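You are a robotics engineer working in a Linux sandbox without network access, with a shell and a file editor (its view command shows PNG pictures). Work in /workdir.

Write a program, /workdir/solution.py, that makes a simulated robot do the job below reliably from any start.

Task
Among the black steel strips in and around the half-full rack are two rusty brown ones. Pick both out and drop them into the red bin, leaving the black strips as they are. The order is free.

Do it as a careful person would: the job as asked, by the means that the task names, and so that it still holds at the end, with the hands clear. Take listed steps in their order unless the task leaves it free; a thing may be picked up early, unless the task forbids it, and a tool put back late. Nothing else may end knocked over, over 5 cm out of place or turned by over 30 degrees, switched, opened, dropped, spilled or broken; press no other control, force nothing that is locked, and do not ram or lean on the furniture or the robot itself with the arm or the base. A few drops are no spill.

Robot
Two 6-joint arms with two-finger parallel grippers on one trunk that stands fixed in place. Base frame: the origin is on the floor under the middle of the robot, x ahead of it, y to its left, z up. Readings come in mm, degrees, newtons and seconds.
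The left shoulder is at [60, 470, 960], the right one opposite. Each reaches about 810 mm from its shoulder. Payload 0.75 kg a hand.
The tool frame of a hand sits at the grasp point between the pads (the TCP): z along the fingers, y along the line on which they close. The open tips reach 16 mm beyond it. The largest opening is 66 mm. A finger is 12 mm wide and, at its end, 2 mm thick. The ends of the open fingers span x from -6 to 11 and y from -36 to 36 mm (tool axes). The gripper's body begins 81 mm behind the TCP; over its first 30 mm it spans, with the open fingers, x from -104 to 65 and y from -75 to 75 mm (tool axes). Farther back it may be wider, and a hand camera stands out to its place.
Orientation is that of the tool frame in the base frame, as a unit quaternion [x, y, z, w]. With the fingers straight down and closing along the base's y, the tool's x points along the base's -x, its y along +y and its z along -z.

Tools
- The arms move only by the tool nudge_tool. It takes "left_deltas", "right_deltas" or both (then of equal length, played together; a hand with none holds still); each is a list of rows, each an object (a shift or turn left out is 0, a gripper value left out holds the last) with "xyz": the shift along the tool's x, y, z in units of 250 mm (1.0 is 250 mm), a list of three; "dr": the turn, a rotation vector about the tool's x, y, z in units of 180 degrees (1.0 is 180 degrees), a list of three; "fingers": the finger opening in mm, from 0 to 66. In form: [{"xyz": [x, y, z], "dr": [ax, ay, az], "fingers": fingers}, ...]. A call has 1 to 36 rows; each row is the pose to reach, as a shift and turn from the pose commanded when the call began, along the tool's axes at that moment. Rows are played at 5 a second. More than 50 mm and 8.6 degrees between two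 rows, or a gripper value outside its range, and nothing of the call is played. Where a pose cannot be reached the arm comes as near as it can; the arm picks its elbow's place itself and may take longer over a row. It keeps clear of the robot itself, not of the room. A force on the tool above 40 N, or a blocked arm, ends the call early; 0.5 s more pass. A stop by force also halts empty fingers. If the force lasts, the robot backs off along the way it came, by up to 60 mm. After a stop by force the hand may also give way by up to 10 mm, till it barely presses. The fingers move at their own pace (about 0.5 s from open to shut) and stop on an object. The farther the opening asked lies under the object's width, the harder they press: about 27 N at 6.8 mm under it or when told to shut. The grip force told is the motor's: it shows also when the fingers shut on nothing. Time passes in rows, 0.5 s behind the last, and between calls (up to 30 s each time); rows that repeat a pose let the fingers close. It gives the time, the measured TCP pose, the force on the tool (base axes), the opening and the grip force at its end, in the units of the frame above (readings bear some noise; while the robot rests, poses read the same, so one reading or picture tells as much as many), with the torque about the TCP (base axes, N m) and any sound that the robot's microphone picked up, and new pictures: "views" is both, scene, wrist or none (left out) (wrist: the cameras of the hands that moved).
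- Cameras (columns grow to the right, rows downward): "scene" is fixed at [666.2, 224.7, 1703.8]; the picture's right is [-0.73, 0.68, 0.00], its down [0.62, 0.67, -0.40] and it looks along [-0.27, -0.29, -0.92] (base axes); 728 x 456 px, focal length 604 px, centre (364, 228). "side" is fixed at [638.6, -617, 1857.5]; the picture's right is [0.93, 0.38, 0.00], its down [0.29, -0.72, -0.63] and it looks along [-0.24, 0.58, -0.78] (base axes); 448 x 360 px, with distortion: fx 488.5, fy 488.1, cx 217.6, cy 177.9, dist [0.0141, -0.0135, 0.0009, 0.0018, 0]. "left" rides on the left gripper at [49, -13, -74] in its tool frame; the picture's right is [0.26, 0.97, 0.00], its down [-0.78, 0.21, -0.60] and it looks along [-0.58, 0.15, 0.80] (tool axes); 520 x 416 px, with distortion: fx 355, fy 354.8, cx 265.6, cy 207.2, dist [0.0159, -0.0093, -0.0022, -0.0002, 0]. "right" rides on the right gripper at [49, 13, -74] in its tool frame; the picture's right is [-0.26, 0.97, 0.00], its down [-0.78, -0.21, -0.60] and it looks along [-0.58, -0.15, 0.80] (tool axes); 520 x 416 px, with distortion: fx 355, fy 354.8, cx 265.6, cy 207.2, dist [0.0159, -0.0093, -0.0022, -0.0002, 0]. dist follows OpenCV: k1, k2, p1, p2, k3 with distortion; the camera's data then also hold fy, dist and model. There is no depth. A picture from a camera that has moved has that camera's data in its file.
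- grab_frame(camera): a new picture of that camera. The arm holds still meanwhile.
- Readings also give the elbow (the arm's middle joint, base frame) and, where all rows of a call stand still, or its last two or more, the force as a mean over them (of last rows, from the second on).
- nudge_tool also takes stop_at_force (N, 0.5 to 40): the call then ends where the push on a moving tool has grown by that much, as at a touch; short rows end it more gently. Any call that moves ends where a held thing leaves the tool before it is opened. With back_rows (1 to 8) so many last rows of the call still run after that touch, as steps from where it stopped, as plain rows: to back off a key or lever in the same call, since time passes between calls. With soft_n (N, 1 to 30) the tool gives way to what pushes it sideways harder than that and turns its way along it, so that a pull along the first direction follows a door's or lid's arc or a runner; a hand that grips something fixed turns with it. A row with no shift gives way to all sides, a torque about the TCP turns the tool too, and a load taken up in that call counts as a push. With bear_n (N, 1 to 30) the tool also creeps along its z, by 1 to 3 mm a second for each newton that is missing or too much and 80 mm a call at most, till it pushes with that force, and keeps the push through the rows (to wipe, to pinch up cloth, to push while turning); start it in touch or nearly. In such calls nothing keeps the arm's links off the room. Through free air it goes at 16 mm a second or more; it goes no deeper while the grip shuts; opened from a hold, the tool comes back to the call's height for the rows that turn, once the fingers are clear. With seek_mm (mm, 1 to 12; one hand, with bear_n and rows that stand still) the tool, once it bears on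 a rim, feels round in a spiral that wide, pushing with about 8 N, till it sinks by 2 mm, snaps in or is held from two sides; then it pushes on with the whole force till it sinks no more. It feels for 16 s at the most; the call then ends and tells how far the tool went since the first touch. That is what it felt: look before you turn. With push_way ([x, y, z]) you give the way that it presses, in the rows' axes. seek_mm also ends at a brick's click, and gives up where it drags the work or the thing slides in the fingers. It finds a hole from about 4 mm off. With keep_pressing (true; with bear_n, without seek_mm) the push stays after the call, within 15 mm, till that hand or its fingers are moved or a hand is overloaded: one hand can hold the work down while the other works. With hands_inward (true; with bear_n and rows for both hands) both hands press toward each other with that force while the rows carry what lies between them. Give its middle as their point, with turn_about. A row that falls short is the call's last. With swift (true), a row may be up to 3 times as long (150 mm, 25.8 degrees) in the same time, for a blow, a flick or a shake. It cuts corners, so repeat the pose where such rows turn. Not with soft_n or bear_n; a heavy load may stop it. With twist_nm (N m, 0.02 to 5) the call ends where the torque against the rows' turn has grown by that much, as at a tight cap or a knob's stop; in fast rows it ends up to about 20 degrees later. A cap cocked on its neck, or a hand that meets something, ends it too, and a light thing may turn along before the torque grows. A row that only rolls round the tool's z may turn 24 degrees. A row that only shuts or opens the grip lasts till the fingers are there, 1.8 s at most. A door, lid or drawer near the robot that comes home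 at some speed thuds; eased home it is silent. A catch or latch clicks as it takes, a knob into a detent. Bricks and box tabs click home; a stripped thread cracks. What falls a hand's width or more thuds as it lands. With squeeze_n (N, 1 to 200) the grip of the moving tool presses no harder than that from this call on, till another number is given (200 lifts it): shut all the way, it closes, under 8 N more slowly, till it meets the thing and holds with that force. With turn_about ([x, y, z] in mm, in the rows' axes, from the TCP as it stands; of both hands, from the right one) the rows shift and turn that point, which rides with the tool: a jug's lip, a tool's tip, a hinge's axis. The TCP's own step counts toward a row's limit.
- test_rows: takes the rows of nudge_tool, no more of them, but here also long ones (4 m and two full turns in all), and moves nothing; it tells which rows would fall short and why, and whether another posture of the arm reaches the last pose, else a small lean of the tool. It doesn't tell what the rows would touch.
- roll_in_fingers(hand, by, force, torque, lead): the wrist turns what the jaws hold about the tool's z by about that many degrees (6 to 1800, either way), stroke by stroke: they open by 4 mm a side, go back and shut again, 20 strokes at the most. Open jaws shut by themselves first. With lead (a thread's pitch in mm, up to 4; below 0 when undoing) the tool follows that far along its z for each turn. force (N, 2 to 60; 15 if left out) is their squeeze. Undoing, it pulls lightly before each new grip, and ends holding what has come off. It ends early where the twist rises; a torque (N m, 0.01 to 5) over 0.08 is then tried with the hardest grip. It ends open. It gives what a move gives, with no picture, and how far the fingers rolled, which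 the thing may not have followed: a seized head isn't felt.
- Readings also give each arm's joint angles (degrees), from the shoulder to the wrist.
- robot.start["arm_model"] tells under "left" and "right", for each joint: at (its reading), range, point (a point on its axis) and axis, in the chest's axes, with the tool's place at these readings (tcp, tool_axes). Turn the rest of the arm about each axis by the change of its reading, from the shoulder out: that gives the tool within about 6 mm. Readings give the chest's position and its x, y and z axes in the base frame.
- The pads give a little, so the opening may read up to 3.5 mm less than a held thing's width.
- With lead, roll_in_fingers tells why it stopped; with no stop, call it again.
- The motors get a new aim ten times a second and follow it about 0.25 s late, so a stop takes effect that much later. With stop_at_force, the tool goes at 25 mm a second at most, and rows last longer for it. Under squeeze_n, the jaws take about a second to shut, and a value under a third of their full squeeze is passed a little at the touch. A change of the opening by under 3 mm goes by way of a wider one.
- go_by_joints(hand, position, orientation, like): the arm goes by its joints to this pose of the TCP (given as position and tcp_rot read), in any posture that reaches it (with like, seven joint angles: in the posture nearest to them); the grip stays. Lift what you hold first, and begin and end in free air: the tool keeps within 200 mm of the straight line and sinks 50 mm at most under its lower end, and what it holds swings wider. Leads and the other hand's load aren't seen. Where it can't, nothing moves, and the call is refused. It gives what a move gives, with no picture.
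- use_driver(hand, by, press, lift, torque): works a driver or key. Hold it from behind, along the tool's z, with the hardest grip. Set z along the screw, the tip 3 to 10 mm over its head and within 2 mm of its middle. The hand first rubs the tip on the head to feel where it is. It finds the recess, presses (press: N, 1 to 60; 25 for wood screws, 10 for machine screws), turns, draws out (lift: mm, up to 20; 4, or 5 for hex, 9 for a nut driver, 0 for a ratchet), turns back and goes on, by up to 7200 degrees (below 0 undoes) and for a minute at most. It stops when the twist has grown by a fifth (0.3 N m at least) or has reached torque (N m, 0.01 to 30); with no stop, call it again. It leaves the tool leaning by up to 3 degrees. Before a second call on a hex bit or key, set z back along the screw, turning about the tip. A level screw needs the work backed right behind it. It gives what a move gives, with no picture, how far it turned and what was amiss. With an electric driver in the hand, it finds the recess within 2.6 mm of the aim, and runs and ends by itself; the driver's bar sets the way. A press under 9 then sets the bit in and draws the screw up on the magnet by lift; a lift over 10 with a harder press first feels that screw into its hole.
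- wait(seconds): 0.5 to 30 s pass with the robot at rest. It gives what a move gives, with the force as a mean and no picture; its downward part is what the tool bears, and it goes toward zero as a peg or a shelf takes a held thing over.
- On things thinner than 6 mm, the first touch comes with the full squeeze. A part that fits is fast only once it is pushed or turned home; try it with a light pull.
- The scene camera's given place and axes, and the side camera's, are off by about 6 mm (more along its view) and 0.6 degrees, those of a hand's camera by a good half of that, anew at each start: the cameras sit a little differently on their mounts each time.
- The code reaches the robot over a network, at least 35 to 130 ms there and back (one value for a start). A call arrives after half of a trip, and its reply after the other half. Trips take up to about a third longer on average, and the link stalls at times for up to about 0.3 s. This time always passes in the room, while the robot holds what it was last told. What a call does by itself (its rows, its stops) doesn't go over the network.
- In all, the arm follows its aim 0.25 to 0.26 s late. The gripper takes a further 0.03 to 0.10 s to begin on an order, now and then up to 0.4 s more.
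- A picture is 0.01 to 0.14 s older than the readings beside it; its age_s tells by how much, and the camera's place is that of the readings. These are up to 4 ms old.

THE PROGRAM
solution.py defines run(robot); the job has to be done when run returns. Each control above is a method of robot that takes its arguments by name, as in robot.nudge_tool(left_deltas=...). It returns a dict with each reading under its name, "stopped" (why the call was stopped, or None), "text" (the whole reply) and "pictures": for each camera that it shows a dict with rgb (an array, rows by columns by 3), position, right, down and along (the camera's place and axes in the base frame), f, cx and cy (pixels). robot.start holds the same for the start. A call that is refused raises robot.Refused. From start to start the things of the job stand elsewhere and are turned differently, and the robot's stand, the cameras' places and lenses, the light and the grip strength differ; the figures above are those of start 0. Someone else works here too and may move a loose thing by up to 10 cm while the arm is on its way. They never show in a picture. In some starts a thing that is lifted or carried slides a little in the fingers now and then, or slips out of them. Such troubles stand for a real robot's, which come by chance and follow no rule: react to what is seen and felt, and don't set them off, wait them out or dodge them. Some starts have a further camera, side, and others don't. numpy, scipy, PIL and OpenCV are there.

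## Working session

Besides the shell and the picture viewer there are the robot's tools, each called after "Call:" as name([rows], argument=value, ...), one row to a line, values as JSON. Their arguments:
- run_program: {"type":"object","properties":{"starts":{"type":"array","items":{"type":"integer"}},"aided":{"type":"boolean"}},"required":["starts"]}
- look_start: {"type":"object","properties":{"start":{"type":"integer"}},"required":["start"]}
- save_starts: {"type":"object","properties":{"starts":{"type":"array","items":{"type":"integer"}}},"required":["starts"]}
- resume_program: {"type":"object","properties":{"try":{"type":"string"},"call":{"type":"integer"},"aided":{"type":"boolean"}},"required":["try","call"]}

Start 0 reads:
time: 0.0
left_position: [247.4, 148.0, 1128.9]
left_tcp_rot: [0.004, 1.0, -0.001, 0.0]
left_ft_force: [-0.3, -0.1, 0.6]
left_ft_torque: [0.04, 0.02, 0.02]
left_width: 65.9
left_finger_force: 0.0
left_joint angles: [59.8, 4.2, 0.0, 71.5, 0.1, 104.2, 59.4]
left_elbow: [100.9, 400.0, 1254.9]
right_position: [272.7, -99.4, 1110.8]
right_tcp_rot: [0.0, 1.0, -0.005, -0.003]
right_ft_force: [-0.1, -0.9, 0.6]
right_ft_torque: [0.01, 0.02, 0.01]
right_width: 65.9
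right_finger_force: 0.1
right_joint angles: [60.2, 16.0, 0.0, 58.7, 0.0, 105.9, 60.1]
right_elbow: [129.8, -348.0, 1231.9]
chest position: [-0.0, -0.1, 960.0]
chest axes: [[1.0, -0.0002, 0.0], [0.0002, 1.0, 0.0], [0.0, 0.0, 1.0]]
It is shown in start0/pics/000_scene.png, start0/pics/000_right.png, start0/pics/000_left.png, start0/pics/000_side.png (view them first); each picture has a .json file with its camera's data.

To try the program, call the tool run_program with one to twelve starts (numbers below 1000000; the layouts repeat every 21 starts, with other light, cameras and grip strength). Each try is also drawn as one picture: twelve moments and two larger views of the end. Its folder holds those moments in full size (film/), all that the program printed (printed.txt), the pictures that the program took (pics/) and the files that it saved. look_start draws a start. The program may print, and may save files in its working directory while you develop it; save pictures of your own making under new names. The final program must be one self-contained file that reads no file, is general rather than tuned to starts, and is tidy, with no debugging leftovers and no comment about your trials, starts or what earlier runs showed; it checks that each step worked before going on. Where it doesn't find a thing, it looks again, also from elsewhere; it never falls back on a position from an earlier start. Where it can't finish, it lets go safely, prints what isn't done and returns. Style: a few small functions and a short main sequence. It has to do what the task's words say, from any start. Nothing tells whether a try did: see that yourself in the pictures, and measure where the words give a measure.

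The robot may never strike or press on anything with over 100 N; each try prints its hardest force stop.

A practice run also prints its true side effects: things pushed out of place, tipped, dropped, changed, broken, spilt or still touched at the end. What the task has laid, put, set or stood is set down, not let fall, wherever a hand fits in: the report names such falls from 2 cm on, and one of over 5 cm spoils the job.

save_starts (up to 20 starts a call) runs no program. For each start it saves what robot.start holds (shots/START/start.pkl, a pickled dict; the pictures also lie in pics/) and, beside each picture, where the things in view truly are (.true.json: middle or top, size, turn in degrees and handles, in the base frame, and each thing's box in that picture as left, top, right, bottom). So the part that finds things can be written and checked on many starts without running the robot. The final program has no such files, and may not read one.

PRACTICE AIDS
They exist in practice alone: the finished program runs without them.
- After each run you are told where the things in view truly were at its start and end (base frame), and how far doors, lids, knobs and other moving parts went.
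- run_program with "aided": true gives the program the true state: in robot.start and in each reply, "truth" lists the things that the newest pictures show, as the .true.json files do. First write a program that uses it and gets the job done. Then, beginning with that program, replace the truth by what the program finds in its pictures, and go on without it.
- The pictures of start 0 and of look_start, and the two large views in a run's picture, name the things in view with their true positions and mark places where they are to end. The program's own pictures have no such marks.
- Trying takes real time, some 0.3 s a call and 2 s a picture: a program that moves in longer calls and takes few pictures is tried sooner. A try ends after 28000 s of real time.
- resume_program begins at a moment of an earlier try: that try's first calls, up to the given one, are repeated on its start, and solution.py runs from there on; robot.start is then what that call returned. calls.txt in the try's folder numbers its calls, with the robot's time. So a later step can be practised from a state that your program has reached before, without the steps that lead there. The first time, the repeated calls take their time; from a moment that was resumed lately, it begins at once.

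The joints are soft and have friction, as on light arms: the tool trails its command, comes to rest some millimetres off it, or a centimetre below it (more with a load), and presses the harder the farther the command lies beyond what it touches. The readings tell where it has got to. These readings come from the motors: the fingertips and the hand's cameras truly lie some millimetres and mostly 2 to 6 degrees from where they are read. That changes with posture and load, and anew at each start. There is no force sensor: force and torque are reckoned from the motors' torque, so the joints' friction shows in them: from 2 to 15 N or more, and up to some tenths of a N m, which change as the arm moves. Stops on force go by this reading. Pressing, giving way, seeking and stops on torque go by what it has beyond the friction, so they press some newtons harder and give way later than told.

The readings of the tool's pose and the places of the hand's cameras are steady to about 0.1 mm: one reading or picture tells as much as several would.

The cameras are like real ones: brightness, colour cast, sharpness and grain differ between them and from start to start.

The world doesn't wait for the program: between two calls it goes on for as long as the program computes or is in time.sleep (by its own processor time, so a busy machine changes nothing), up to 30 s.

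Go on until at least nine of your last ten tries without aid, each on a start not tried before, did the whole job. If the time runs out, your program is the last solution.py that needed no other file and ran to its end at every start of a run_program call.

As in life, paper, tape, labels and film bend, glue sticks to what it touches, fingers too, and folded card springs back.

```bash
cd /workdir; ls -laR . | head -50; cat start0/pics/*.json; nproc; free -g; python3 -c "import cv2, scipy, numpy; print(cv2.__version__, scipy.__version__, numpy.__version__)"
```

```text
.:
total 16
drwxr-xr-x  4 agent agent 4096 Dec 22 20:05 .
drwxr-xr-x 22 root  root  4096 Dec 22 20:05 ..
drwxr-xr-x  2 agent agent 4096 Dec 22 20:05 pics
drwxr-xr-x  3 agent agent 4096 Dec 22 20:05 start0

./pics:
total 8
drwxr-xr-x 2 agent agent 4096 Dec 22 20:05 .
drwxr-xr-x 4 agent agent 4096 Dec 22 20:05 ..

./start0:
total 12
drwxr-xr-x 3 agent agent 4096 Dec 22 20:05 .
drwxr-xr-x 4 agent agent 4096 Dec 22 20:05 ..
drwxr-xr-x 2 agent agent 4096 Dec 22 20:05 pics

./start0/pics:
total 1440
drwxr-xr-x 2 agent agent   4096 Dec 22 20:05 .
drwxr-xr-x 3 agent agent   4096 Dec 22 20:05 ..
-rw-r--r-- 1 agent agent    275 Jan  1  1970 000_left.json
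-rw-r--r-- 1 agent agent 350327 Jan  1  1970 000_left.png
-rw-r--r-- 1 agent agent    278 Jan  1  1970 000_right.json
-rw-r--r-- 1 agent agent 311890 Jan  1  1970 000_right.png
-rw-r--r-- 1 agent agent    195 Jan  1  1970 000_scene.json
-rw-r--r-- 1 agent agent 532114 Jan  1  1970 000_scene.png
-rw-r--r-- 1 agent agent    272 Jan  1  1970 000_side.json
-rw-r--r-- 1 agent agent 247955 Jan  1  1970 000_side.png
{"position": [198.7, 136.7, 1202.3], "right": [-0.2499, 0.9683, -0.002], "down": [0.7776, 0.2019, 0.5955], "along": [0.577, 0.1473, -0.8034], "f": 355.0, "cx": 265.6, "cy": 207.2, "fy": 354.8, "dist": [0.0159, -0.0093, -0.0022, -0.0002, 0], "model": "radial", "age_s": 0.078}{"position": [224.9, -85.8, 1185.5], "right": [0.2552, 0.9668, -0.0119], "down": [0.7796, -0.1985, 0.5938], "along": [0.5717, -0.1609, -0.8045], "f": 355.0, "cx": 265.6, "cy": 207.2, "fy": 354.8, "dist": [0.0159, -0.0093, -0.0022, -0.0002, 0], "model": "radial", "age_s": 0.069}{"position": [666.2, 224.7, 1703.8], "right": [-0.7342, 0.679, 0.0], "down": [0.6225, 0.6731, -0.3994], "along": [-0.2712, -0.2932, -0.9168], "f": 604.3, "cx": 364.0, "cy": 228.0, "age_s": 0.081}{"position": [638.6, -617.0, 1857.5], "right": [0.9266, 0.376, 0.0], "down": [0.293, -0.7219, -0.6269], "along": [-0.2357, 0.5809, -0.7791], "f": 488.5, "cx": 217.6, "cy": 177.9, "fy": 488.1, "dist": [0.0141, -0.0135, 0.0009, 0.0018, 0], "model": "radial", "age_s": 0.093}2
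               total        used        free      shared  buff/cache   available
Mem:               3           0           3           0           0           3
Swap:              0           0           0
4.12.0 1.16.1 2.3.5
```

View /workdir/start0/pics/000_scene.png

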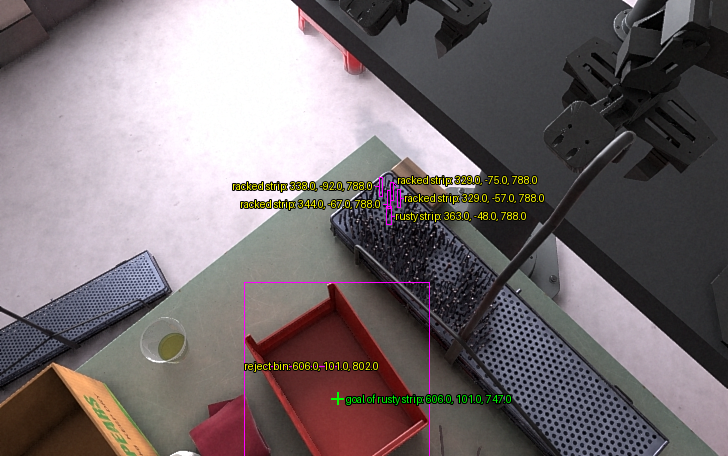

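View /workdir/start0/pics/000_right.png

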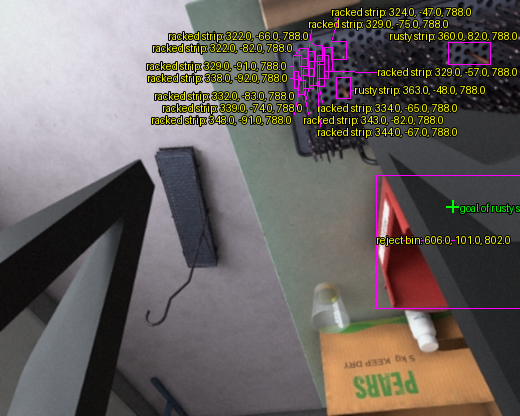

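View /workdir/start0/pics/000_left.png

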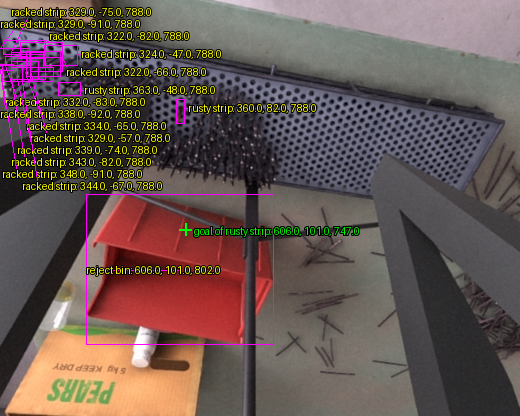

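View /workdir/start0/pics/000_side.png

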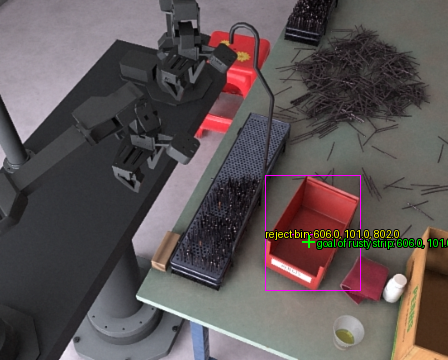

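Call:
save_starts(starts=[0,1,2,3,4,5,6,7,8,9,10,11,12,13,14,15,16,17,18,19])

```text
shots/0: start.pkl, pics/000_scene.true.json, pics/000_right.true.json, pics/000_left.true.json, pics/000_side.true.json
shots/1: start.pkl, pics/000_scene.true.json, pics/000_right.true.json, pics/000_left.true.json, pics/000_side.true.json
shots/2: start.pkl, pics/000_scene.true.json, pics/000_right.true.json, pics/000_left.true.json, pics/000_side.true.json
shots/3: start.pkl, pics/000_scene.true.json, pics/000_right.true.json, pics/000_left.true.json, pics/000_side.true.json
shots/4: start.pkl, pics/000_scene.true.json, pics/000_right.true.json, pics/000_left.true.json, pics/000_side.true.json
shots/5: start.pkl, pics/000_scene.true.json, pics/000_right.true.json, pics/000_left.true.json, pics/000_side.true.json
shots/6: start.pkl, pics/000_scene.true.json, pics/000_right.true.json, pics/000_left.true.json, pics/000_side.true.json
shots/7: start.pkl, pics/000_scene.true.json, pics/000_right.true.json, pics/000_left.true.json, pics/000_side.true.json
shots/8: start.pkl, pics/000_scene.true.json, pics/000_right.true.json, pics/000_left.true.json, pics/000_side.true.json
shots/9: start.pkl, pics/000_scene.true.json, pics/000_right.true.json, pics/000_left.true.json, pics/000_side.true.json
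shots/10: start.pkl, pics/000_scene.true.json, pics/000_right.true.json, pics/000_left.true.json, pics/000_side.true.json
shots/11: start.pkl, pics/000_scene.true.json, pics/000_right.true.json, pics/000_left.true.json, pics/000_side.true.json
shots/12: start.pkl, pics/000_scene.true.json, pics/000_right.true.json, pics/000_left.true.json, pics/000_side.true.json
shots/13: start.pkl, pics/000_scene.true.json, pics/000_right.true.json, pics/000_left.true.json, pics/000_side.true.json
shots/14: start.pkl, pics/000_scene.true.json, pics/000_right.true.json, pics/000_left.true.json, pics/000_side.true.json
shots/15: start.pkl, pics/000_scene.true.json, pics/000_right.true.json, pics/000_left.true.json, pics/000_side.true.json
shots/16: start.pkl, pics/000_scene.true.json, pics/000_right.true.json, pics/000_left.true.json, pics/000_side.true.json
shots/17: start.pkl, pics/000_scene.true.json, pics/000_right.true.json, pics/000_left.true.json, pics/000_side.true.json
shots/18: start.pkl, pics/000_scene.true.json, pics/000_right.true.json, pics/000_left.true.json, pics/000_side.true.json
start 19: the simulator could not run this start; take another
```

```bash
cd /workdir; ls -R shots/0 shots/1; cat shots/0/pics/000_right.true.json; echo; python3 -c "
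import pickle
s=pickle.load(open('shots/0/start.pkl','rb'))
for k,v in s.items():
    if k=='pictures':
        for c,p in v.items(): print(c,{a:(b if a!='rgb' else b.shape) for a,b in p.items()})
    else: print(k,v)
"
```

```text
shots/0:
pics
start.pkl

shots/0/pics:
000_left.json
000_left.png
000_left.true.json
000_right.json
000_right.png
000_right.true.json
000_scene.json
000_scene.png
000_scene.true.json
000_side.json
000_side.png
000_side.true.json

shots/1:
pics
start.pkl

shots/1/pics:
000_left.json
000_left.png
000_left.true.json
000_right.json
000_right.png
000_right.true.json
000_scene.json
000_scene.png
000_scene.true.json
000_side.json
000_side.png
000_side.true.json
{"time_s": 0.0, "things": [{"name": "rusty strip", "centre": [360.0, 82.0, 788.0], "size": [85.0, 4.0, 2.0], "yaw": 67.0, "tilt": 90, "foot_top_z": [745.0, 830.0], "box": [448, 42, 490, 64]}, {"name": "reject bin", "centre": [606.0, 101.0, 802.0], "size": [150.0, 235.0, 125.0], "yaw": -8.0, "tilt": 0, "foot_top_z": [740.0, 865.0], "handles": [[589.0, -12.0, 805.0]], "box": [376, 175, 533, 308]}, {"name": "rusty strip", "centre": [363.0, -48.0, 788.0], "size": [85.0, 4.0, 2.0], "yaw": 127.0, "tilt": 90, "foot_top_z": [745.0, 830.0], "box": [336, 77, 350, 98]}, {"name": "racked strip", "centre": [322.0, -82.0, 788.0], "size": [85.0, 4.0, 2.0], "yaw": 154.0, "tilt": 90, "foot_top_z": [745.0, 830.0], "box": [299, 48, 307, 66]}, {"name": "racked strip", "centre": [329.0, -91.0, 788.0], "size": [85.0, 4.0, 2.0], "yaw": 42.0, "tilt": 90, "foot_top_z": [745.0, 830.0], "box": [293, 55, 301, 79]}, {"name": "racked strip", "centre": [322.0, -66.0, 788.0], "size": [85.0, 4.0, 2.0], "yaw": -166.0, "tilt": 90, "foot_top_z": [745.0, 830.0], "box": [315, 45, 322, 61]}, {"name": "racked strip", "centre": [332.0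, -83.0, 788.0], "size": [85.0, 4.0, 2.0], "yaw": 164.0, "tilt": 90, "foot_top_z": [745.0, 830.0], "box": [301, 58, 308, 75]}, {"name": "racked strip", "centre": [329.0, -75.0, 788.0], "size": [85.0, 4.0, 2.0], "yaw": -34.0, "tilt": 90, "foot_top_z": [745.0, 830.0], "box": [308, 51, 314, 76]}, {"name": "racked strip", "centre": [338.0, -92.0, 788.0], "size": [85.0, 4.0, 2.0], "yaw": -80.0, "tilt": 90, "foot_top_z": [745.0, 830.0], "box": [294, 71, 298, 88]}, {"name": "racked strip", "centre": [334.0, -65.0, 788.0], "size": [85.0, 4.0, 2.0], "yaw": 33.0, "tilt": 90, "foot_top_z": [745.0, 830.0], "box": [317, 55, 328, 78]}, {"name": "racked strip", "centre": [329.0, -57.0, 788.0], "size": [85.0, 4.0, 2.0], "yaw": -40.0, "tilt": 90, "foot_top_z": [745.0, 830.0], "box": [324, 47, 332, 71]}, {"name": "racked strip", "centre": [339.0, -74.0, 788.0], "size": [85.0, 4.0, 2.0], "yaw": 20.0, "tilt": 90, "foot_top_z": [745.0, 830.0], "box": [309, 61, 319, 85]}, {"name": "racked strip", "centre": [343.0, -82.0, 788.0], "size": [85.0, 4.0, 2.0], "yaw": 92.0, "tilt": 90, "foot_top_z": [745.0, 830.0], "box": [303, 68, 313, 88]}, {"name": "racked strip", "centre": [324.0, -47.0, 788.0], "size": [85.0, 4.0, 2.0], "yaw": 91.0, "tilt": 90, "foot_top_z": [745.0, 830.0], "box": [331, 41, 346, 59]}, {"name": "racked strip", "centre": [348.0, -91.0, 788.0], "size": [85.0, 4.0, 2.0], "yaw": 109.0, "tilt": 90, "foot_top_z": [745.0, 830.0], "box": [298, 80, 305, 94]}, {"name": "racked strip", "centre": [344.0, -67.0, 788.0], "size": [85.0, 4.0, 2.0], "yaw": -79.0, "tilt": 90, "foot_top_z": [745.0, 830.0], "box": [317, 64, 324, 86]}]}
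stopped None
text time: 0.0
left_position: [247.4, 148.0, 1128.9]
left_tcp_rot: [0.004, 1.0, -0.001, 0.0]
left_ft_force: [-0.3, -0.1, 0.6]
left_ft_torque: [0.04, 0.02, 0.02]
left_width: 65.9
left_finger_force: 0.0
left_joint angles: [59.8, 4.2, 0.0, 71.5, 0.1, 104.2, 59.4]
left_elbow: [100.9, 400.0, 1254.9]
right_position: [272.7, -99.4, 1110.8]
right_tcp_rot: [0.0, 1.0, -0.005, -0.003]
right_ft_force: [-0.1, -0.9, 0.6]
right_ft_torque: [0.01, 0.02, 0.01]
right_width: 65.9
right_finger_force: 0.1
right_joint angles: [60.2, 16.0, 0.0, 58.7, 0.0, 105.9, 60.1]
right_elbow: [129.8, -348.0, 1231.9]
chest position: [-0.0, -0.1, 960.0]
chest axes: [[1.0, -0.0002, 0.0], [0.0002, 1.0, 0.0], [0.0, 0.0, 1.0]]
time 0.0
left_position [247.4, 148.0, 1128.9]
left_tcp_rot [0.004, 1.0, -0.001, 0.0]
left_ft_force [-0.3, -0.1, 0.6]
left_ft_torque [0.04, 0.02, 0.02]
left_width 65.9
left_finger_force 0.0
left_joint angles [59.8, 4.2, 0.0, 71.5, 0.1, 104.2, 59.4]
left_elbow [100.9, 400.0, 1254.9]
right_position [272.7, -99.4, 1110.8]
right_tcp_rot [0.0, 1.0, -0.005, -0.003]
right_ft_force [-0.1, -0.9, 0.6]
right_ft_torque [0.01, 0.02, 0.01]
right_width 65.9
right_finger_force 0.1
right_joint angles [60.2, 16.0, 0.0, 58.7, 0.0, 105.9, 60.1]
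right_elbow [129.8, -348.0, 1231.9]
chest position [-0.0, -0.1, 960.0]
chest axes [[1.0, -0.0002, 0.0], [0.0002, 1.0, 0.0], [0.0, 0.0, 1.0]]
scene {'position': array([ 666.2,  224.7, 1703.8]), 'right': array([-0.7342,  0.679 ,  0.    ]), 'down': array([ 0.6225,  0.6731, -0.3994]), 'along': array([-0.2712, -0.2932, -0.9168]), 'f': 604.3, 'cx': 364.0, 'cy': 228.0, 'age_s': 0.081, 'rgb': (456, 728, 3)}
right {'position': array([ 224.9,  -85.8, 1185.5]), 'right': array([ 0.2552,  0.9668, -0.0119]), 'down': array([ 0.7796, -0.1985,  0.5938]), 'along': array([ 0.5717, -0.1609, -0.8045]), 'f': 355.0, 'cx': 265.6, 'cy': 207.2, 'fy': 354.8, 'dist': array([ 0.0159, -0.0093, -0.0022, -0.0002,  0.    ]), 'model': 'radial', 'age_s': 0.069, 'rgb': (416, 520, 3)}
left {'position': array([ 198.7,  136.7, 1202.3]), 'right': array([-0.2499,  0.9683, -0.002 ]), 'down': array([0.7776, 0.2019, 0.5955]), 'along': array([ 0.577 ,  0.1473, -0.8034]), 'f': 355.0, 'cx': 265.6, 'cy': 207.2, 'fy': 354.8, 'dist': array([ 0.0159, -0.0093, -0.0022, -0.0002,  0.    ]), 'model': 'radial', 'age_s': 0.078, 'rgb': (416, 520, 3)}
side {'position': array([ 638.6, -617. , 1857.5]), 'right': array([0.9266, 0.376 , 0.    ]), 'down': array([ 0.293 , -0.7219, -0.6269]), 'along': array([-0.2357,  0.5809, -0.7791]), 'f': 488.5, 'cx': 217.6, 'cy': 177.9, 'fy': 488.1, 'dist': array([ 0.0141, -0.0135,  0.0009,  0.0018,  0.    ]), 'model': 'radial', 'age_s': 0.093, 'rgb': (360, 448, 3)}
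arm_model {'left': {'at': [59.77, 4.23, 0.01, 71.54, 0.07, 104.17, 59.37], 'range': [[-175.0, 175.0], [-104.0, 70.0], [0.0, 0.0], [2.0, 178.0], [-175.0, 175.0], [-105.0, 126.0], [-175.0, 175.0]], 'point': [[60.0, 470.0, -48.1], [60.0, 470.0, 0.0], [60.0, 470.0, 0.0], [101.0, 399.6, 294.8], [198.7, 232.0, 343.9], [247.5, 148.3, 368.5], [247.4, 148.1, 263.8]], 'axis': [[0.0, 0.0, -1.0], [0.864, 0.5035, 0.0], [0.0, 0.0, 0.0], [0.864, 0.5035, 0.0], [-0.488, 0.8375, -0.2457], [0.8642, 0.5032, -0.0013], [0.0006, 0.0015, 1.0]], 'slides': [False, False, False, False, False, False, False], 'tcp': [247.4, 148.0, 168.8], 'tool_axes': [[-1.0, 0.0065, -0.0002], [0.0065, 1.0, -0.0015], [0.0002, -0.0015, -1.0]]}, 'right': {'at': [60.16, 16.05, 0.0, 58.72, 0.03, 105.89, 60.1], 'range': [[-175.0, 175.0], [-104.0, 70.0], [0.0, 0.0], [2.0, 178.0], [-175.0, 175.0], [-105.0, 126.0], [-175.0, 175.0]], 'point': [[60.0, -470.0, -48.0], [60.0, -470.0, 0.0], [60.0, -470.0, 0.0], [129.7, -348.4, 271.8], [225.7, -181.0, 324.4], [273.8, -97.3, 350.7], [273.1, -98.4, 245.9]], 'axis': [[0.0, 0.0, 1.0], [-0.8674, 0.4975, 0.0], [0.0, 0.0, 0.0], [-0.8674, 0.4975, 0.0], [0.4801, 0.837, 0.2627], [-0.8675, 0.4974, 0.0004], [-0.0061, -0.0099, -0.9999]], 'slides': [False, False, False, False, False, False, False], 'tcp': [272.6, -99.3, 150.9], 'tool_axes': [[-1.0, -0.0003, 0.0053], [-0.0004, 1.0, -0.0099], [-0.0053, -0.0099, -0.9999]]}}
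```

Call:
save_starts(starts=[20,21,22,40,61])

```text
shots/20: start.pkl, pics/000_scene.true.json, pics/000_right.true.json, pics/000_left.true.json, pics/000_side.true.json
shots/21: start.pkl, pics/000_scene.true.json, pics/000_right.true.json, pics/000_left.true.json, pics/000_side.true.json
shots/22: start.pkl, pics/000_scene.true.json, pics/000_right.true.json, pics/000_left.true.json, pics/000_side.true.json
shots/40: start.pkl, pics/000_scene.true.json, pics/000_right.true.json, pics/000_left.true.json, pics/000_side.true.json
shots/61: start.pkl, pics/000_scene.true.json, pics/000_right.true.json, pics/000_left.true.json, pics/000_side.true.json
```

```bash
cd /workdir; cat > summ.py <<'E'
import pickle,json,glob,os
import numpy as np, cv2
for n in sorted(int(os.path.basename(d)) for d in glob.glob('shots/*')):
    try: s=pickle.load(open(f'shots/{n}/start.pkl','rb'))
    except Exception as e: print(n,e); continue
    th={}
    for f in glob.glob(f'shots/{n}/pics/*.true.json'):
        for t in json.load(open(f))['things']:
            if t['name']!='racked strip': th[(t['name'],tuple(t['centre']))]=t
    print(n,[k for k in ('scene','side','left','right') if k in s],s['left_position'],s['right_position'],s['chest position'],s['scene']['position'],s['scene']['f'])
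    for k,t in sorted(th.items()): print('    ',t['name'],t['centre'],t['size'],t['yaw'],t['tilt'],t['foot_top_z'])
E
python3 summ.py
```

```text
Traceback (most recent call last):
  File "/workdir/summ.py", line 10, in <module>
    print(n,[k for k in ('scene','side','left','right') if k in s],s['left_position'],s['right_position'],s['chest position'],s['scene']['position'],s['scene']['f'])
                                                                                                                              ~^^^^^^^^^
KeyError: 'scene'
```

```bash
cd /workdir; sed -i "s/if k in s\]/if k in s['pictures']]/; s/s\['scene'\]/s['pictures']['scene']/g" summ.py; python3 summ.py
```

```text
0 ['scene', 'side', 'left', 'right'] [247.4, 148.0, 1128.9] [272.7, -99.4, 1110.8] [-0.0, -0.1, 960.0] [ 666.2  224.7 1703.8] 604.3
     reject bin [606.0, 101.0, 802.0] [150.0, 235.0, 125.0] -8.0 0 [740.0, 865.0]
     rusty strip [360.0, 82.0, 788.0] [85.0, 4.0, 2.0] 67.0 90 [745.0, 830.0]
     rusty strip [363.0, -48.0, 788.0] [85.0, 4.0, 2.0] 127.0 90 [745.0, 830.0]
1 ['scene', 'side', 'left', 'right'] [262.8, 119.1, 1109.8] [316.1, -159.6, 1051.7] [0.1, 0.1, 960.0] [ 259.9 -112.2 1750.5] 626.4
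     reject bin [518.0, -16.0, 802.0] [150.0, 235.0, 125.0] 175.0 0 [740.0, 865.0]
     rusty strip [310.0, 82.0, 788.0] [85.0, 4.0, 2.0] 67.0 90 [745.0, 830.0]
     rusty strip [313.0, -48.0, 788.0] [85.0, 4.0, 2.0] 127.0 90 [745.0, 830.0]
2 ['scene', 'side', 'left', 'right'] [263.2, 118.7, 1099.5] [334.4, -117.0, 1050.4] [-0.1, -0.0, 960.1] [ 275.1   36.6 1742. ] 487.5
     reject bin [523.0, 86.0, 802.0] [150.0, 235.0, 125.0] 2.0 0 [740.0, 865.0]
     rusty strip [310.0, 82.0, 788.0] [85.0, 4.0, 2.0] 67.0 90 [745.0, 830.0]
     rusty strip [313.0, -48.0, 788.0] [85.0, 4.0, 2.0] 127.0 90 [745.0, 830.0]
3 ['scene', 'side', 'left', 'right'] [448.4, 179.1, 1049.6] [319.6, -152.5, 1051.3] [-0.0, -0.0, 960.0] [ 376.3   55.8 1779.8] 626.4
     reject bin [518.0, -32.0, 802.0] [150.0, 235.0, 125.0] -7.0 0 [740.0, 865.0]
     rusty strip [310.0, 32.0, 788.0] [85.0, 4.0, 2.0] 67.0 90 [745.0, 830.0]
     rusty strip [313.0, -98.0, 788.0] [85.0, 4.0, 2.0] 127.0 90 [745.0, 830.0]
4 ['scene', 'side', 'left', 'right'] [261.2, 125.0, 1106.2] [263.4, -121.1, 1095.9] [-0.0, -0.1, 960.0] [ 200.6  -17.  1761.6] 471.2
     reject bin [553.0, 19.0, 802.0] [150.0, 235.0, 125.0] 10.0 0 [740.0, 865.0]
     rusty strip [310.0, 82.0, 788.0] [85.0, 4.0, 2.0] 67.0 90 [745.0, 830.0]
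     rusty strip [313.0, -48.0, 788.0] [85.0, 4.0, 2.0] 127.0 90 [745.0, 830.0]
5 ['scene', 'side', 'left', 'right'] [272.5, 96.8, 1138.3] [364.8, -203.4, 1052.1] [-0.2, -0.0, 960.1] [ 441.3  -43.6 1749.4] 544.1
     reject bin [507.0, -67.0, 802.0] [150.0, 235.0, 125.0] 177.0 0 [740.0, 865.0]
     rusty strip [310.0, 82.0, 788.0] [85.0, 4.0, 2.0] 67.0 90 [745.0, 830.0]
     rusty strip [313.0, -48.0, 788.0] [85.0, 4.0, 2.0] 127.0 90 [745.0, 830.0]
6 ['scene', 'side', 'left', 'right'] [249.7, 148.8, 1114.4] [285.3, -51.3, 1050.2] [-0.0, 0.1, 960.3] [ 579.6   -8.9 1717.5] 516.8
     reject bin [528.0, 106.0, 802.0] [150.0, 235.0, 125.0] 171.0 0 [740.0, 865.0]
     rusty strip [310.0, 132.0, 788.0] [85.0, 4.0, 2.0] 67.0 90 [745.0, 830.0]
     rusty strip [313.0, 2.0, 788.0] [85.0, 4.0, 2.0] 127.0 90 [745.0, 830.0]
7 ['scene', 'side', 'left', 'right'] [439.5, 312.8, 1051.0] [280.1, -75.0, 1050.3] [-0.2, 0.1, 959.9] [ 389.5  166.5 1788.4] 626.4
     reject bin [568.0, 87.0, 802.0] [150.0, 235.0, 125.0] -175.0 0 [740.0, 865.0]
     rusty strip [310.0, 132.0, 788.0] [85.0, 4.0, 2.0] 67.0 90 [745.0, 830.0]
     rusty strip [313.0, 2.0, 788.0] [85.0, 4.0, 2.0] 127.0 90 [745.0, 830.0]
8 ['scene', 'side', 'left', 'right'] [246.2, 147.1, 1145.7] [282.8, -63.0, 1050.3] [0.1, -0.0, 959.9] [ 691.   243.9 2056.8] 626.4
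     reject bin [537.0, 103.0, 802.0] [150.0, 235.0, 125.0] -16.0 0 [740.0, 865.0]
     rusty strip [311.0, 79.0, 787.0] [85.0, 4.0, 2.0] -20.0 90 [745.0, 830.0]
     rusty strip [315.0, -51.0, 787.0] [85.0, 4.0, 2.0] -20.0 90 [745.0, 830.0]
9 ['scene', 'side', 'left', 'right'] [452.6, 171.8, 1050.0] [310.3, -171.6, 1051.4] [0.0, -0.2, 960.0] [ 139.9  -75.5 1724.5] 490.2
     reject bin [510.0, 0.0, 802.0] [150.0, 235.0, 125.0] 0.0 0 [740.0, 865.0]
     rusty strip [313.0, -98.0, 788.0] [85.0, 4.0, 2.0] 127.0 90 [745.0, 830.0]
10 ['scene', 'side', 'left', 'right'] [247.6, 148.3, 1123.9] [287.1, -40.6, 1050.0] [0.1, 0.2, 960.0] [4.4810e+02 4.0000e-01 1.7375e+03] 535.7
     reject bin [525.0, 104.0, 802.0] [150.0, 235.0, 125.0] -178.0 0 [740.0, 865.0]
     rusty strip [310.0, 132.0, 788.0] [85.0, 4.0, 2.0] 67.0 90 [745.0, 830.0]
     rusty strip [313.0, 2.0, 788.0] [85.0, 4.0, 2.0] 127.0 90 [745.0, 830.0]
11 ['scene', 'side', 'left', 'right'] [235.9, 168.5, 1154.9] [287.9, -39.9, 1080.5] [-0.0, 0.3, 959.9] [ 521.6   37.  1734.3] 527.1
     reject bin [533.0, 157.0, 802.0] [150.0, 235.0, 125.0] -7.0 0 [740.0, 865.0]
     rusty strip [310.0, 132.0, 788.0] [85.0, 4.0, 2.0] 67.0 90 [745.0, 830.0]
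     rusty strip [313.0, 2.0, 788.0] [85.0, 4.0, 2.0] 127.0 90 [745.0, 830.0]
12 ['scene', 'side', 'left', 'right'] [252.1, 143.6, 1093.8] [336.0, -111.6, 1050.6] [-0.1, -0.1, 959.9] [ 422.4  151.5 1764.7] 626.4
     reject bin [583.0, 88.0, 802.0] [150.0, 235.0, 125.0] -19.0 0 [740.0, 865.0]
     rusty strip [360.0, 82.0, 788.0] [85.0, 4.0, 2.0] 67.0 90 [745.0, 830.0]
     rusty strip [363.0, -48.0, 788.0] [85.0, 4.0, 2.0] 127.0 90 [745.0, 830.0]
13 ['scene', 'side', 'left', 'right'] [276.6, 83.9, 1050.8] [263.5, -122.4, 1098.5] [-0.0, -0.1, 959.9] [ 596.4  -22.7 1711.6] 515.8
     reject bin [527.0, 32.0, 802.0] [150.0, 235.0, 125.0] -6.0 0 [740.0, 865.0]
     rusty strip [310.0, 32.0, 788.0] [85.0, 4.0, 2.0] 67.0 90 [745.0, 830.0]
     rusty strip [313.0, -98.0, 788.0] [85.0, 4.0, 2.0] 127.0 90 [745.0, 830.0]
14 ['scene', 'side', 'left', 'right'] [263.1, 117.4, 1051.1] [331.4, -125.1, 1050.8] [0.0, 0.1, 960.1] [ 787.2   92.7 2037.4] 626.4
     reject bin [545.0, 85.0, 802.0] [150.0, 235.0, 125.0] -161.0 0 [740.0, 865.0]
     rusty strip [310.0, 82.0, 788.0] [85.0, 4.0, 2.0] 67.0 90 [745.0, 830.0]
     rusty strip [313.0, -48.0, 788.0] [85.0, 4.0, 2.0] 127.0 90 [745.0, 830.0]
15 ['scene', 'side', 'left', 'right'] [231.1, 173.4, 1121.0] [287.4, -38.2, 1050.2] [0.1, 0.1, 959.9] [ 603.7  156.3 1735. ] 599.0
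     reject bin [565.0, 106.0, 802.0] [150.0, 235.0, 125.0] -8.0 0 [740.0, 865.0]
     rusty strip [310.0, 132.0, 788.0] [85.0, 4.0, 2.0] 67.0 90 [745.0, 830.0]
     rusty strip [313.0, 2.0, 788.0] [85.0, 4.0, 2.0] 127.0 90 [745.0, 830.0]
16 ['scene', 'side', 'left', 'right'] [455.6, 168.0, 1051.8] [266.0, -114.8, 1093.3] [-0.1, 0.1, 959.9] [ 262.9   45.  1788.2] 626.4
     reject bin [544.0, -28.0, 802.0] [150.0, 235.0, 125.0] 16.0 0 [740.0, 865.0]
     rusty strip [310.0, 30.0, 788.0] [85.0, 4.0, 2.0] 74.0 90 [745.0, 830.0]
     rusty strip [314.0, -99.0, 788.0] [85.0, 4.0, 2.0] 131.0 90 [745.0, 830.0]
17 ['scene', 'side', 'left', 'right'] [262.7, 120.5, 1085.0] [284.8, -55.4, 1049.7] [0.0, -0.0, 959.9] [ 522.   208.2 1741.1] 619.5
     reject bin [546.0, 100.0, 802.0] [150.0, 235.0, 125.0] 168.0 0 [740.0, 865.0]
     rusty strip [310.0, 82.0, 788.0] [85.0, 4.0, 2.0] 67.0 90 [745.0, 830.0]
     rusty strip [313.0, -48.0, 788.0] [85.0, 4.0, 2.0] 127.0 90 [745.0, 830.0]
18 ['scene', 'side', 'left', 'right'] [229.0, 177.5, 1093.0] [283.2, -63.1, 1050.2] [0.0, -0.1, 960.1] [ 560.  -134.7 1727.7] 526.7
     reject bin [539.0, 67.0, 802.0] [150.0, 235.0, 125.0] 161.0 0 [740.0, 865.0]
     rusty strip [310.0, 132.0, 788.0] [85.0, 4.0, 2.0] 67.0 90 [745.0, 830.0]
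     rusty strip [313.0, 2.0, 788.0] [85.0, 4.0, 2.0] 127.0 90 [745.0, 830.0]
20 ['scene', 'side', 'left', 'right'] [280.1, 70.5, 1071.3] [299.1, -190.1, 1126.9] [0.1, -0.1, 960.0] [ 338.3   63.3 1759.3] 626.4
     reject bin [620.0, -38.0, 802.0] [150.0, 235.0, 125.0] 1.0 0 [740.0, 865.0]
     rusty strip [360.0, 32.0, 788.0] [85.0, 4.0, 2.0] 67.0 90 [745.0, 830.0]
     rusty strip [363.0, -98.0, 788.0] [85.0, 4.0, 2.0] 127.0 90 [745.0, 830.0]
21 ['scene', 'side', 'left', 'right'] [348.5, 230.9, 1052.1] [273.2, -97.8, 1093.4] [0.0, -0.1, 960.1] [ 262.4   -2.8 1752.2] 443.0
     reject bin [606.0, 101.0, 802.0] [150.0, 235.0, 125.0] -8.0 0 [740.0, 865.0]
     rusty strip [360.0, 82.0, 788.0] [85.0, 4.0, 2.0] 67.0 90 [745.0, 830.0]
     rusty strip [363.0, -48.0, 788.0] [85.0, 4.0, 2.0] 127.0 90 [745.0, 830.0]
22 ['scene', 'side', 'left', 'right'] [268.5, 107.2, 1122.9] [266.0, -115.8, 1093.8] [0.0, -0.0, 960.1] [ 453.1 -142.  1739.4] 536.0
     reject bin [518.0, -16.0, 802.0] [150.0, 235.0, 125.0] 175.0 0 [740.0, 865.0]
     rusty strip [310.0, 82.0, 788.0] [85.0, 4.0, 2.0] 67.0 90 [745.0, 830.0]
     rusty strip [313.0, -48.0, 788.0] [85.0, 4.0, 2.0] 127.0 90 [745.0, 830.0]
40 ['scene', 'side', 'left', 'right'] [272.6, 99.0, 1125.9] [264.4, -119.6, 1098.4] [-0.1, 0.1, 960.0] [ 244.4  -44.  1767. ] 483.9
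     reject bin [596.0, -19.0, 802.0] [150.0, 235.0, 125.0] -163.0 0 [740.0, 865.0]
     rusty strip [360.0, 32.0, 788.0] [85.0, 4.0, 2.0] 67.0 90 [745.0, 830.0]
     rusty strip [363.0, -98.0, 788.0] [85.0, 4.0, 2.0] 127.0 90 [745.0, 830.0]
61 ['scene', 'side', 'left', 'right'] [276.1, 83.4, 1096.2] [359.1, -214.4, 1052.0] [-0.2, -0.0, 960.0] [ 658.  -203.4 1715.7] 495.8
     reject bin [596.0, -19.0, 802.0] [150.0, 235.0, 125.0] -163.0 0 [740.0, 865.0]
     rusty strip [360.0, 32.0, 788.0] [85.0, 4.0, 2.0] 67.0 90 [745.0, 830.0]
     rusty strip [363.0, -98.0, 788.0] [85.0, 4.0, 2.0] 127.0 90 [745.0, 830.0]
```

```bash
cd /workdir; cat > mont.py <<'E'
import pickle,sys
import numpy as np, cv2
def load(n): return pickle.load(open(f'shots/{n}/start.pkl','rb'))
def mont(ims,cols):
    h=max(i.shape[0] for i in ims); w=max(i.shape[1] for i in ims)
    rows=(len(ims)+cols-1)//cols
    M=np.zeros((rows*h,cols*w,3),np.uint8)
    for k,i in enumerate(ims): M[k//cols*h:k//cols*h+i.shape[0],k%cols*w:k%cols*w+i.shape[1]]=i
    return M
if __name__=='__main__':
    cam=sys.argv[1]; ns=[int(a) for a in sys.argv[3:]]
    ims=[]
    for n in ns:
        i=load(n)['pictures'][cam]['rgb'][:,:,::-1].copy(); cv2.putText(i,str(n),(5,20),0,0.7,(0,255,255),2); ims.append(i)
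    cv2.imwrite('/tmp/m_%s.png'%cam,mont(ims,int(sys.argv[2])))
E
python3 mont.py scene 3 1 2 3 4 5 6 7 8 9; python3 mont.py right 3 0 1 2 3 4 5 6 7 8; python3 mont.py left 3 0 1 2 3 4 5 6 7 8
```

```text
(no output)
```

View /tmp/m_scene.png

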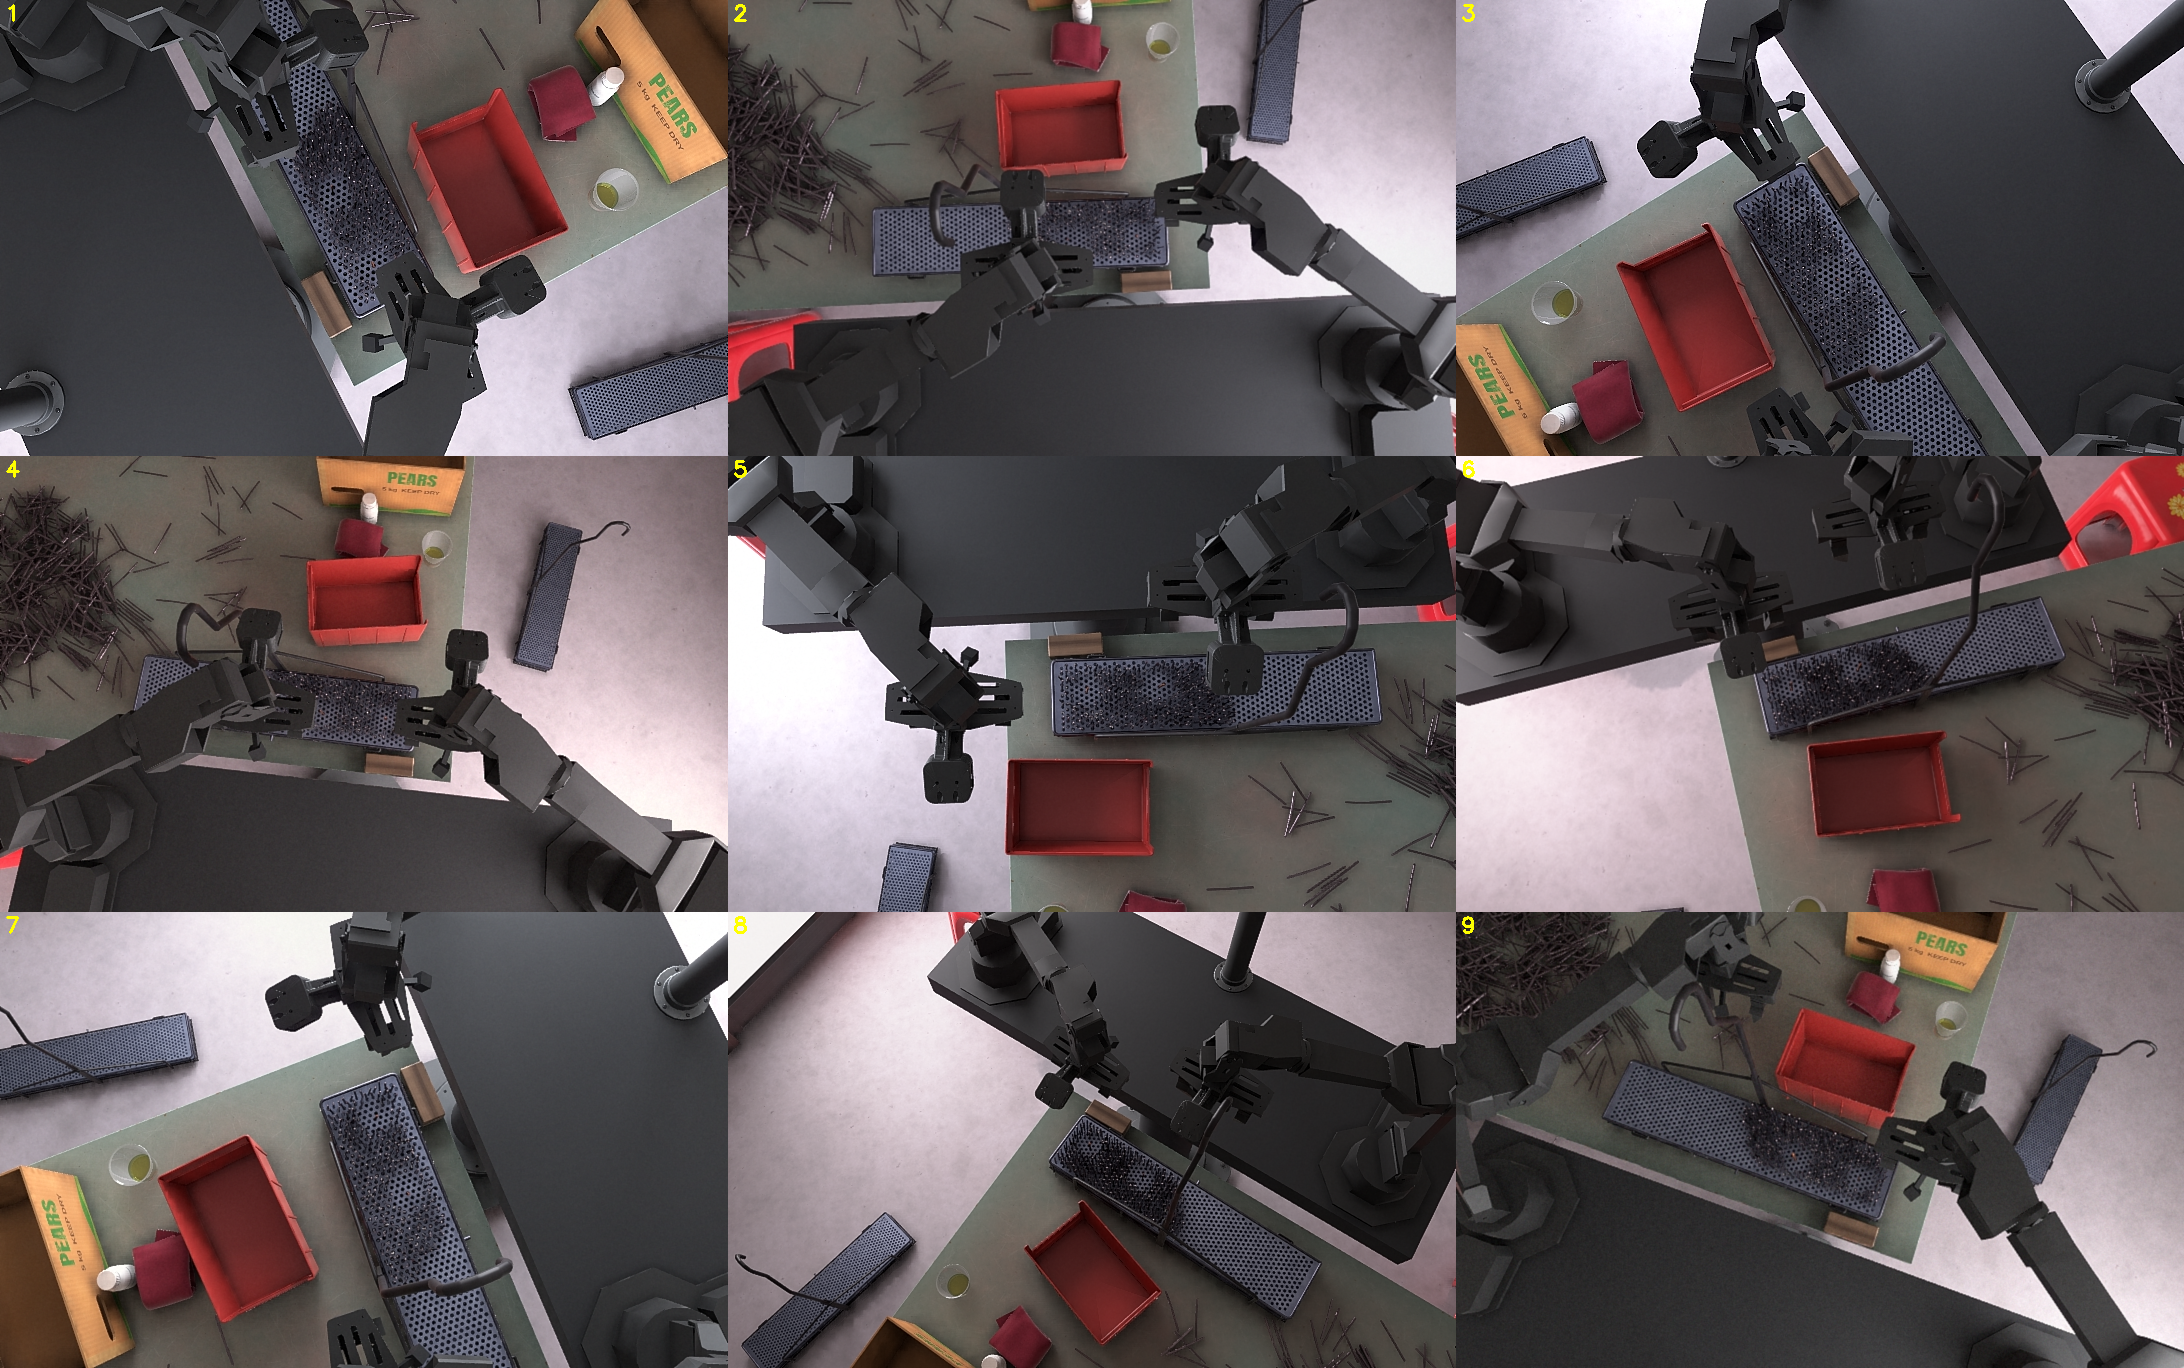

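View /tmp/m_right.png

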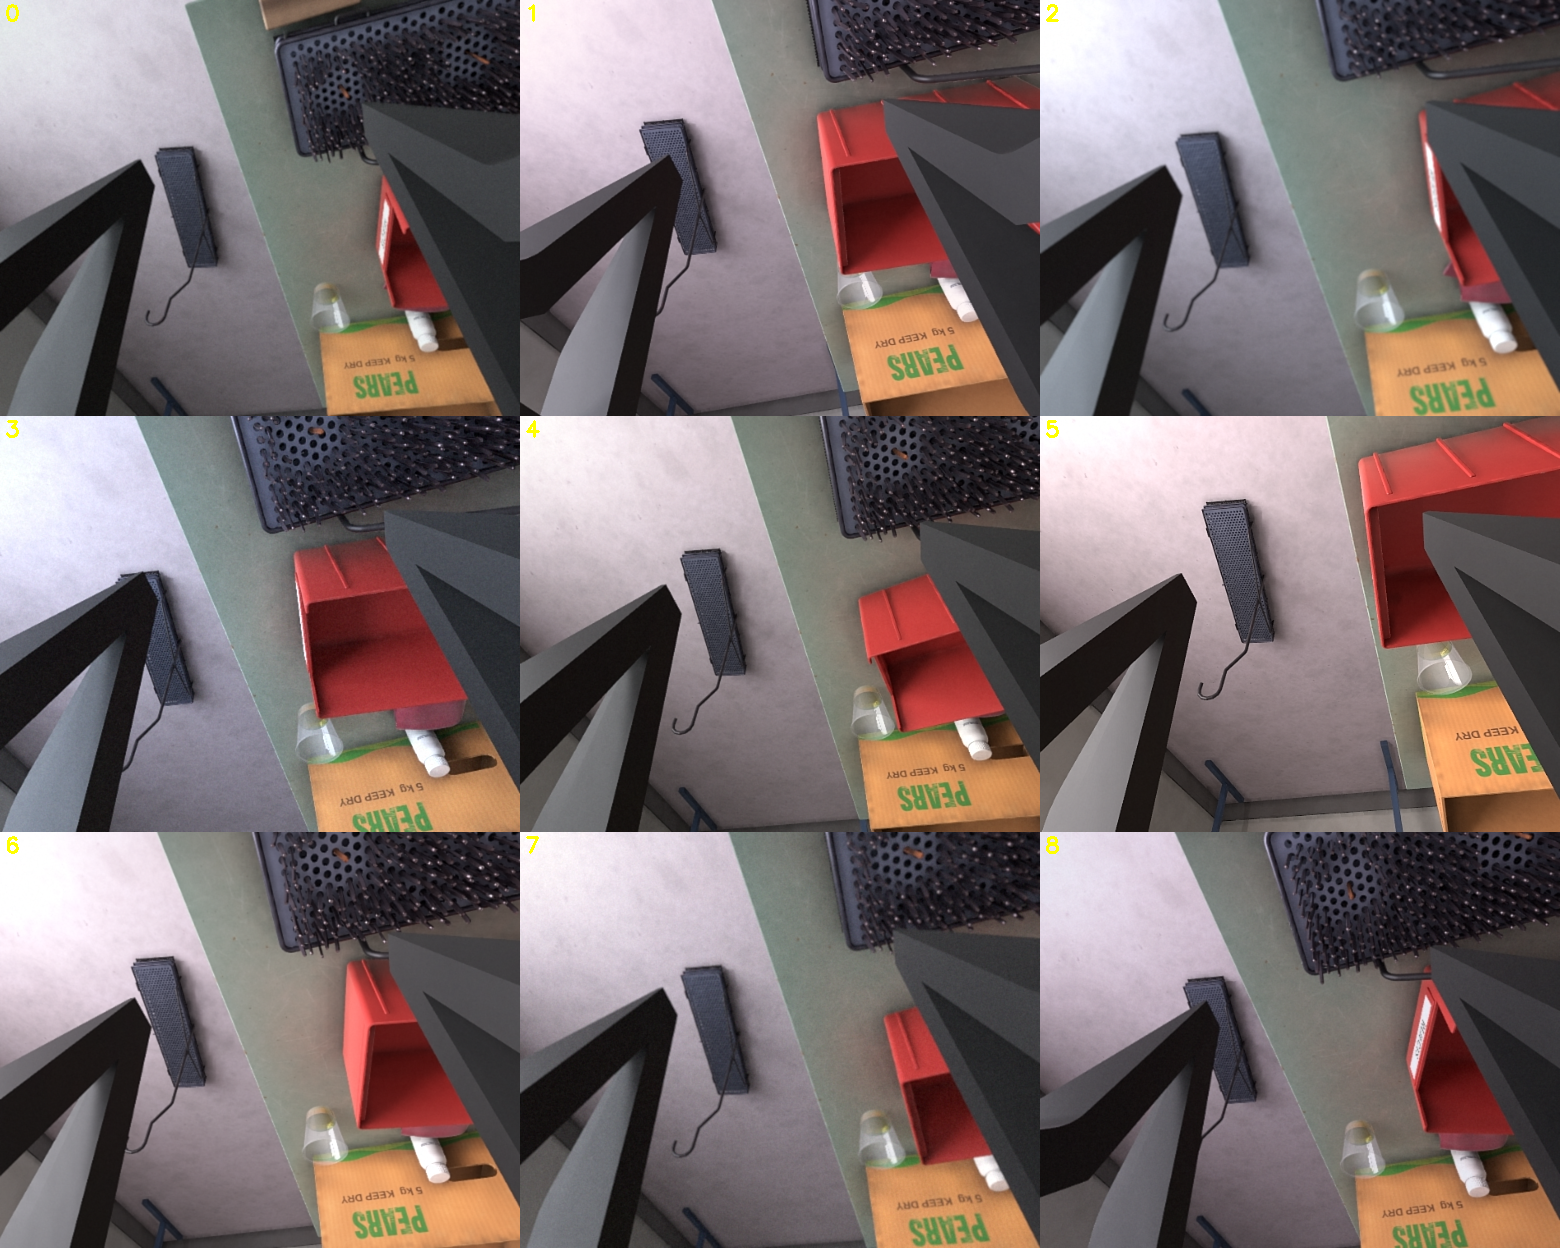

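```bash
cd /workdir; python3 -c "
from mont import *
a=load(0)['pictures']['right']['rgb'][0:180,260:520,::-1]
b=load(0)['pictures']['left']['rgb'][20:200,30:290,::-1]
c=load(8)['pictures']['right']['rgb'][0:180,210:470,::-1]
d=load(0)['pictures']['scene']['rgb'][160:340,300:560,::-1]
cv2.imwrite('/tmp/z.png',cv2.resize(mont([a,b,c,d],2),None,fx=3.5,fy=3.5,interpolation=cv2.INTER_CUBIC))
"; python3 mont.py side 4 0 1 2 3 4 5 6 7 8 9 10 11
```

```text
(no output)
```

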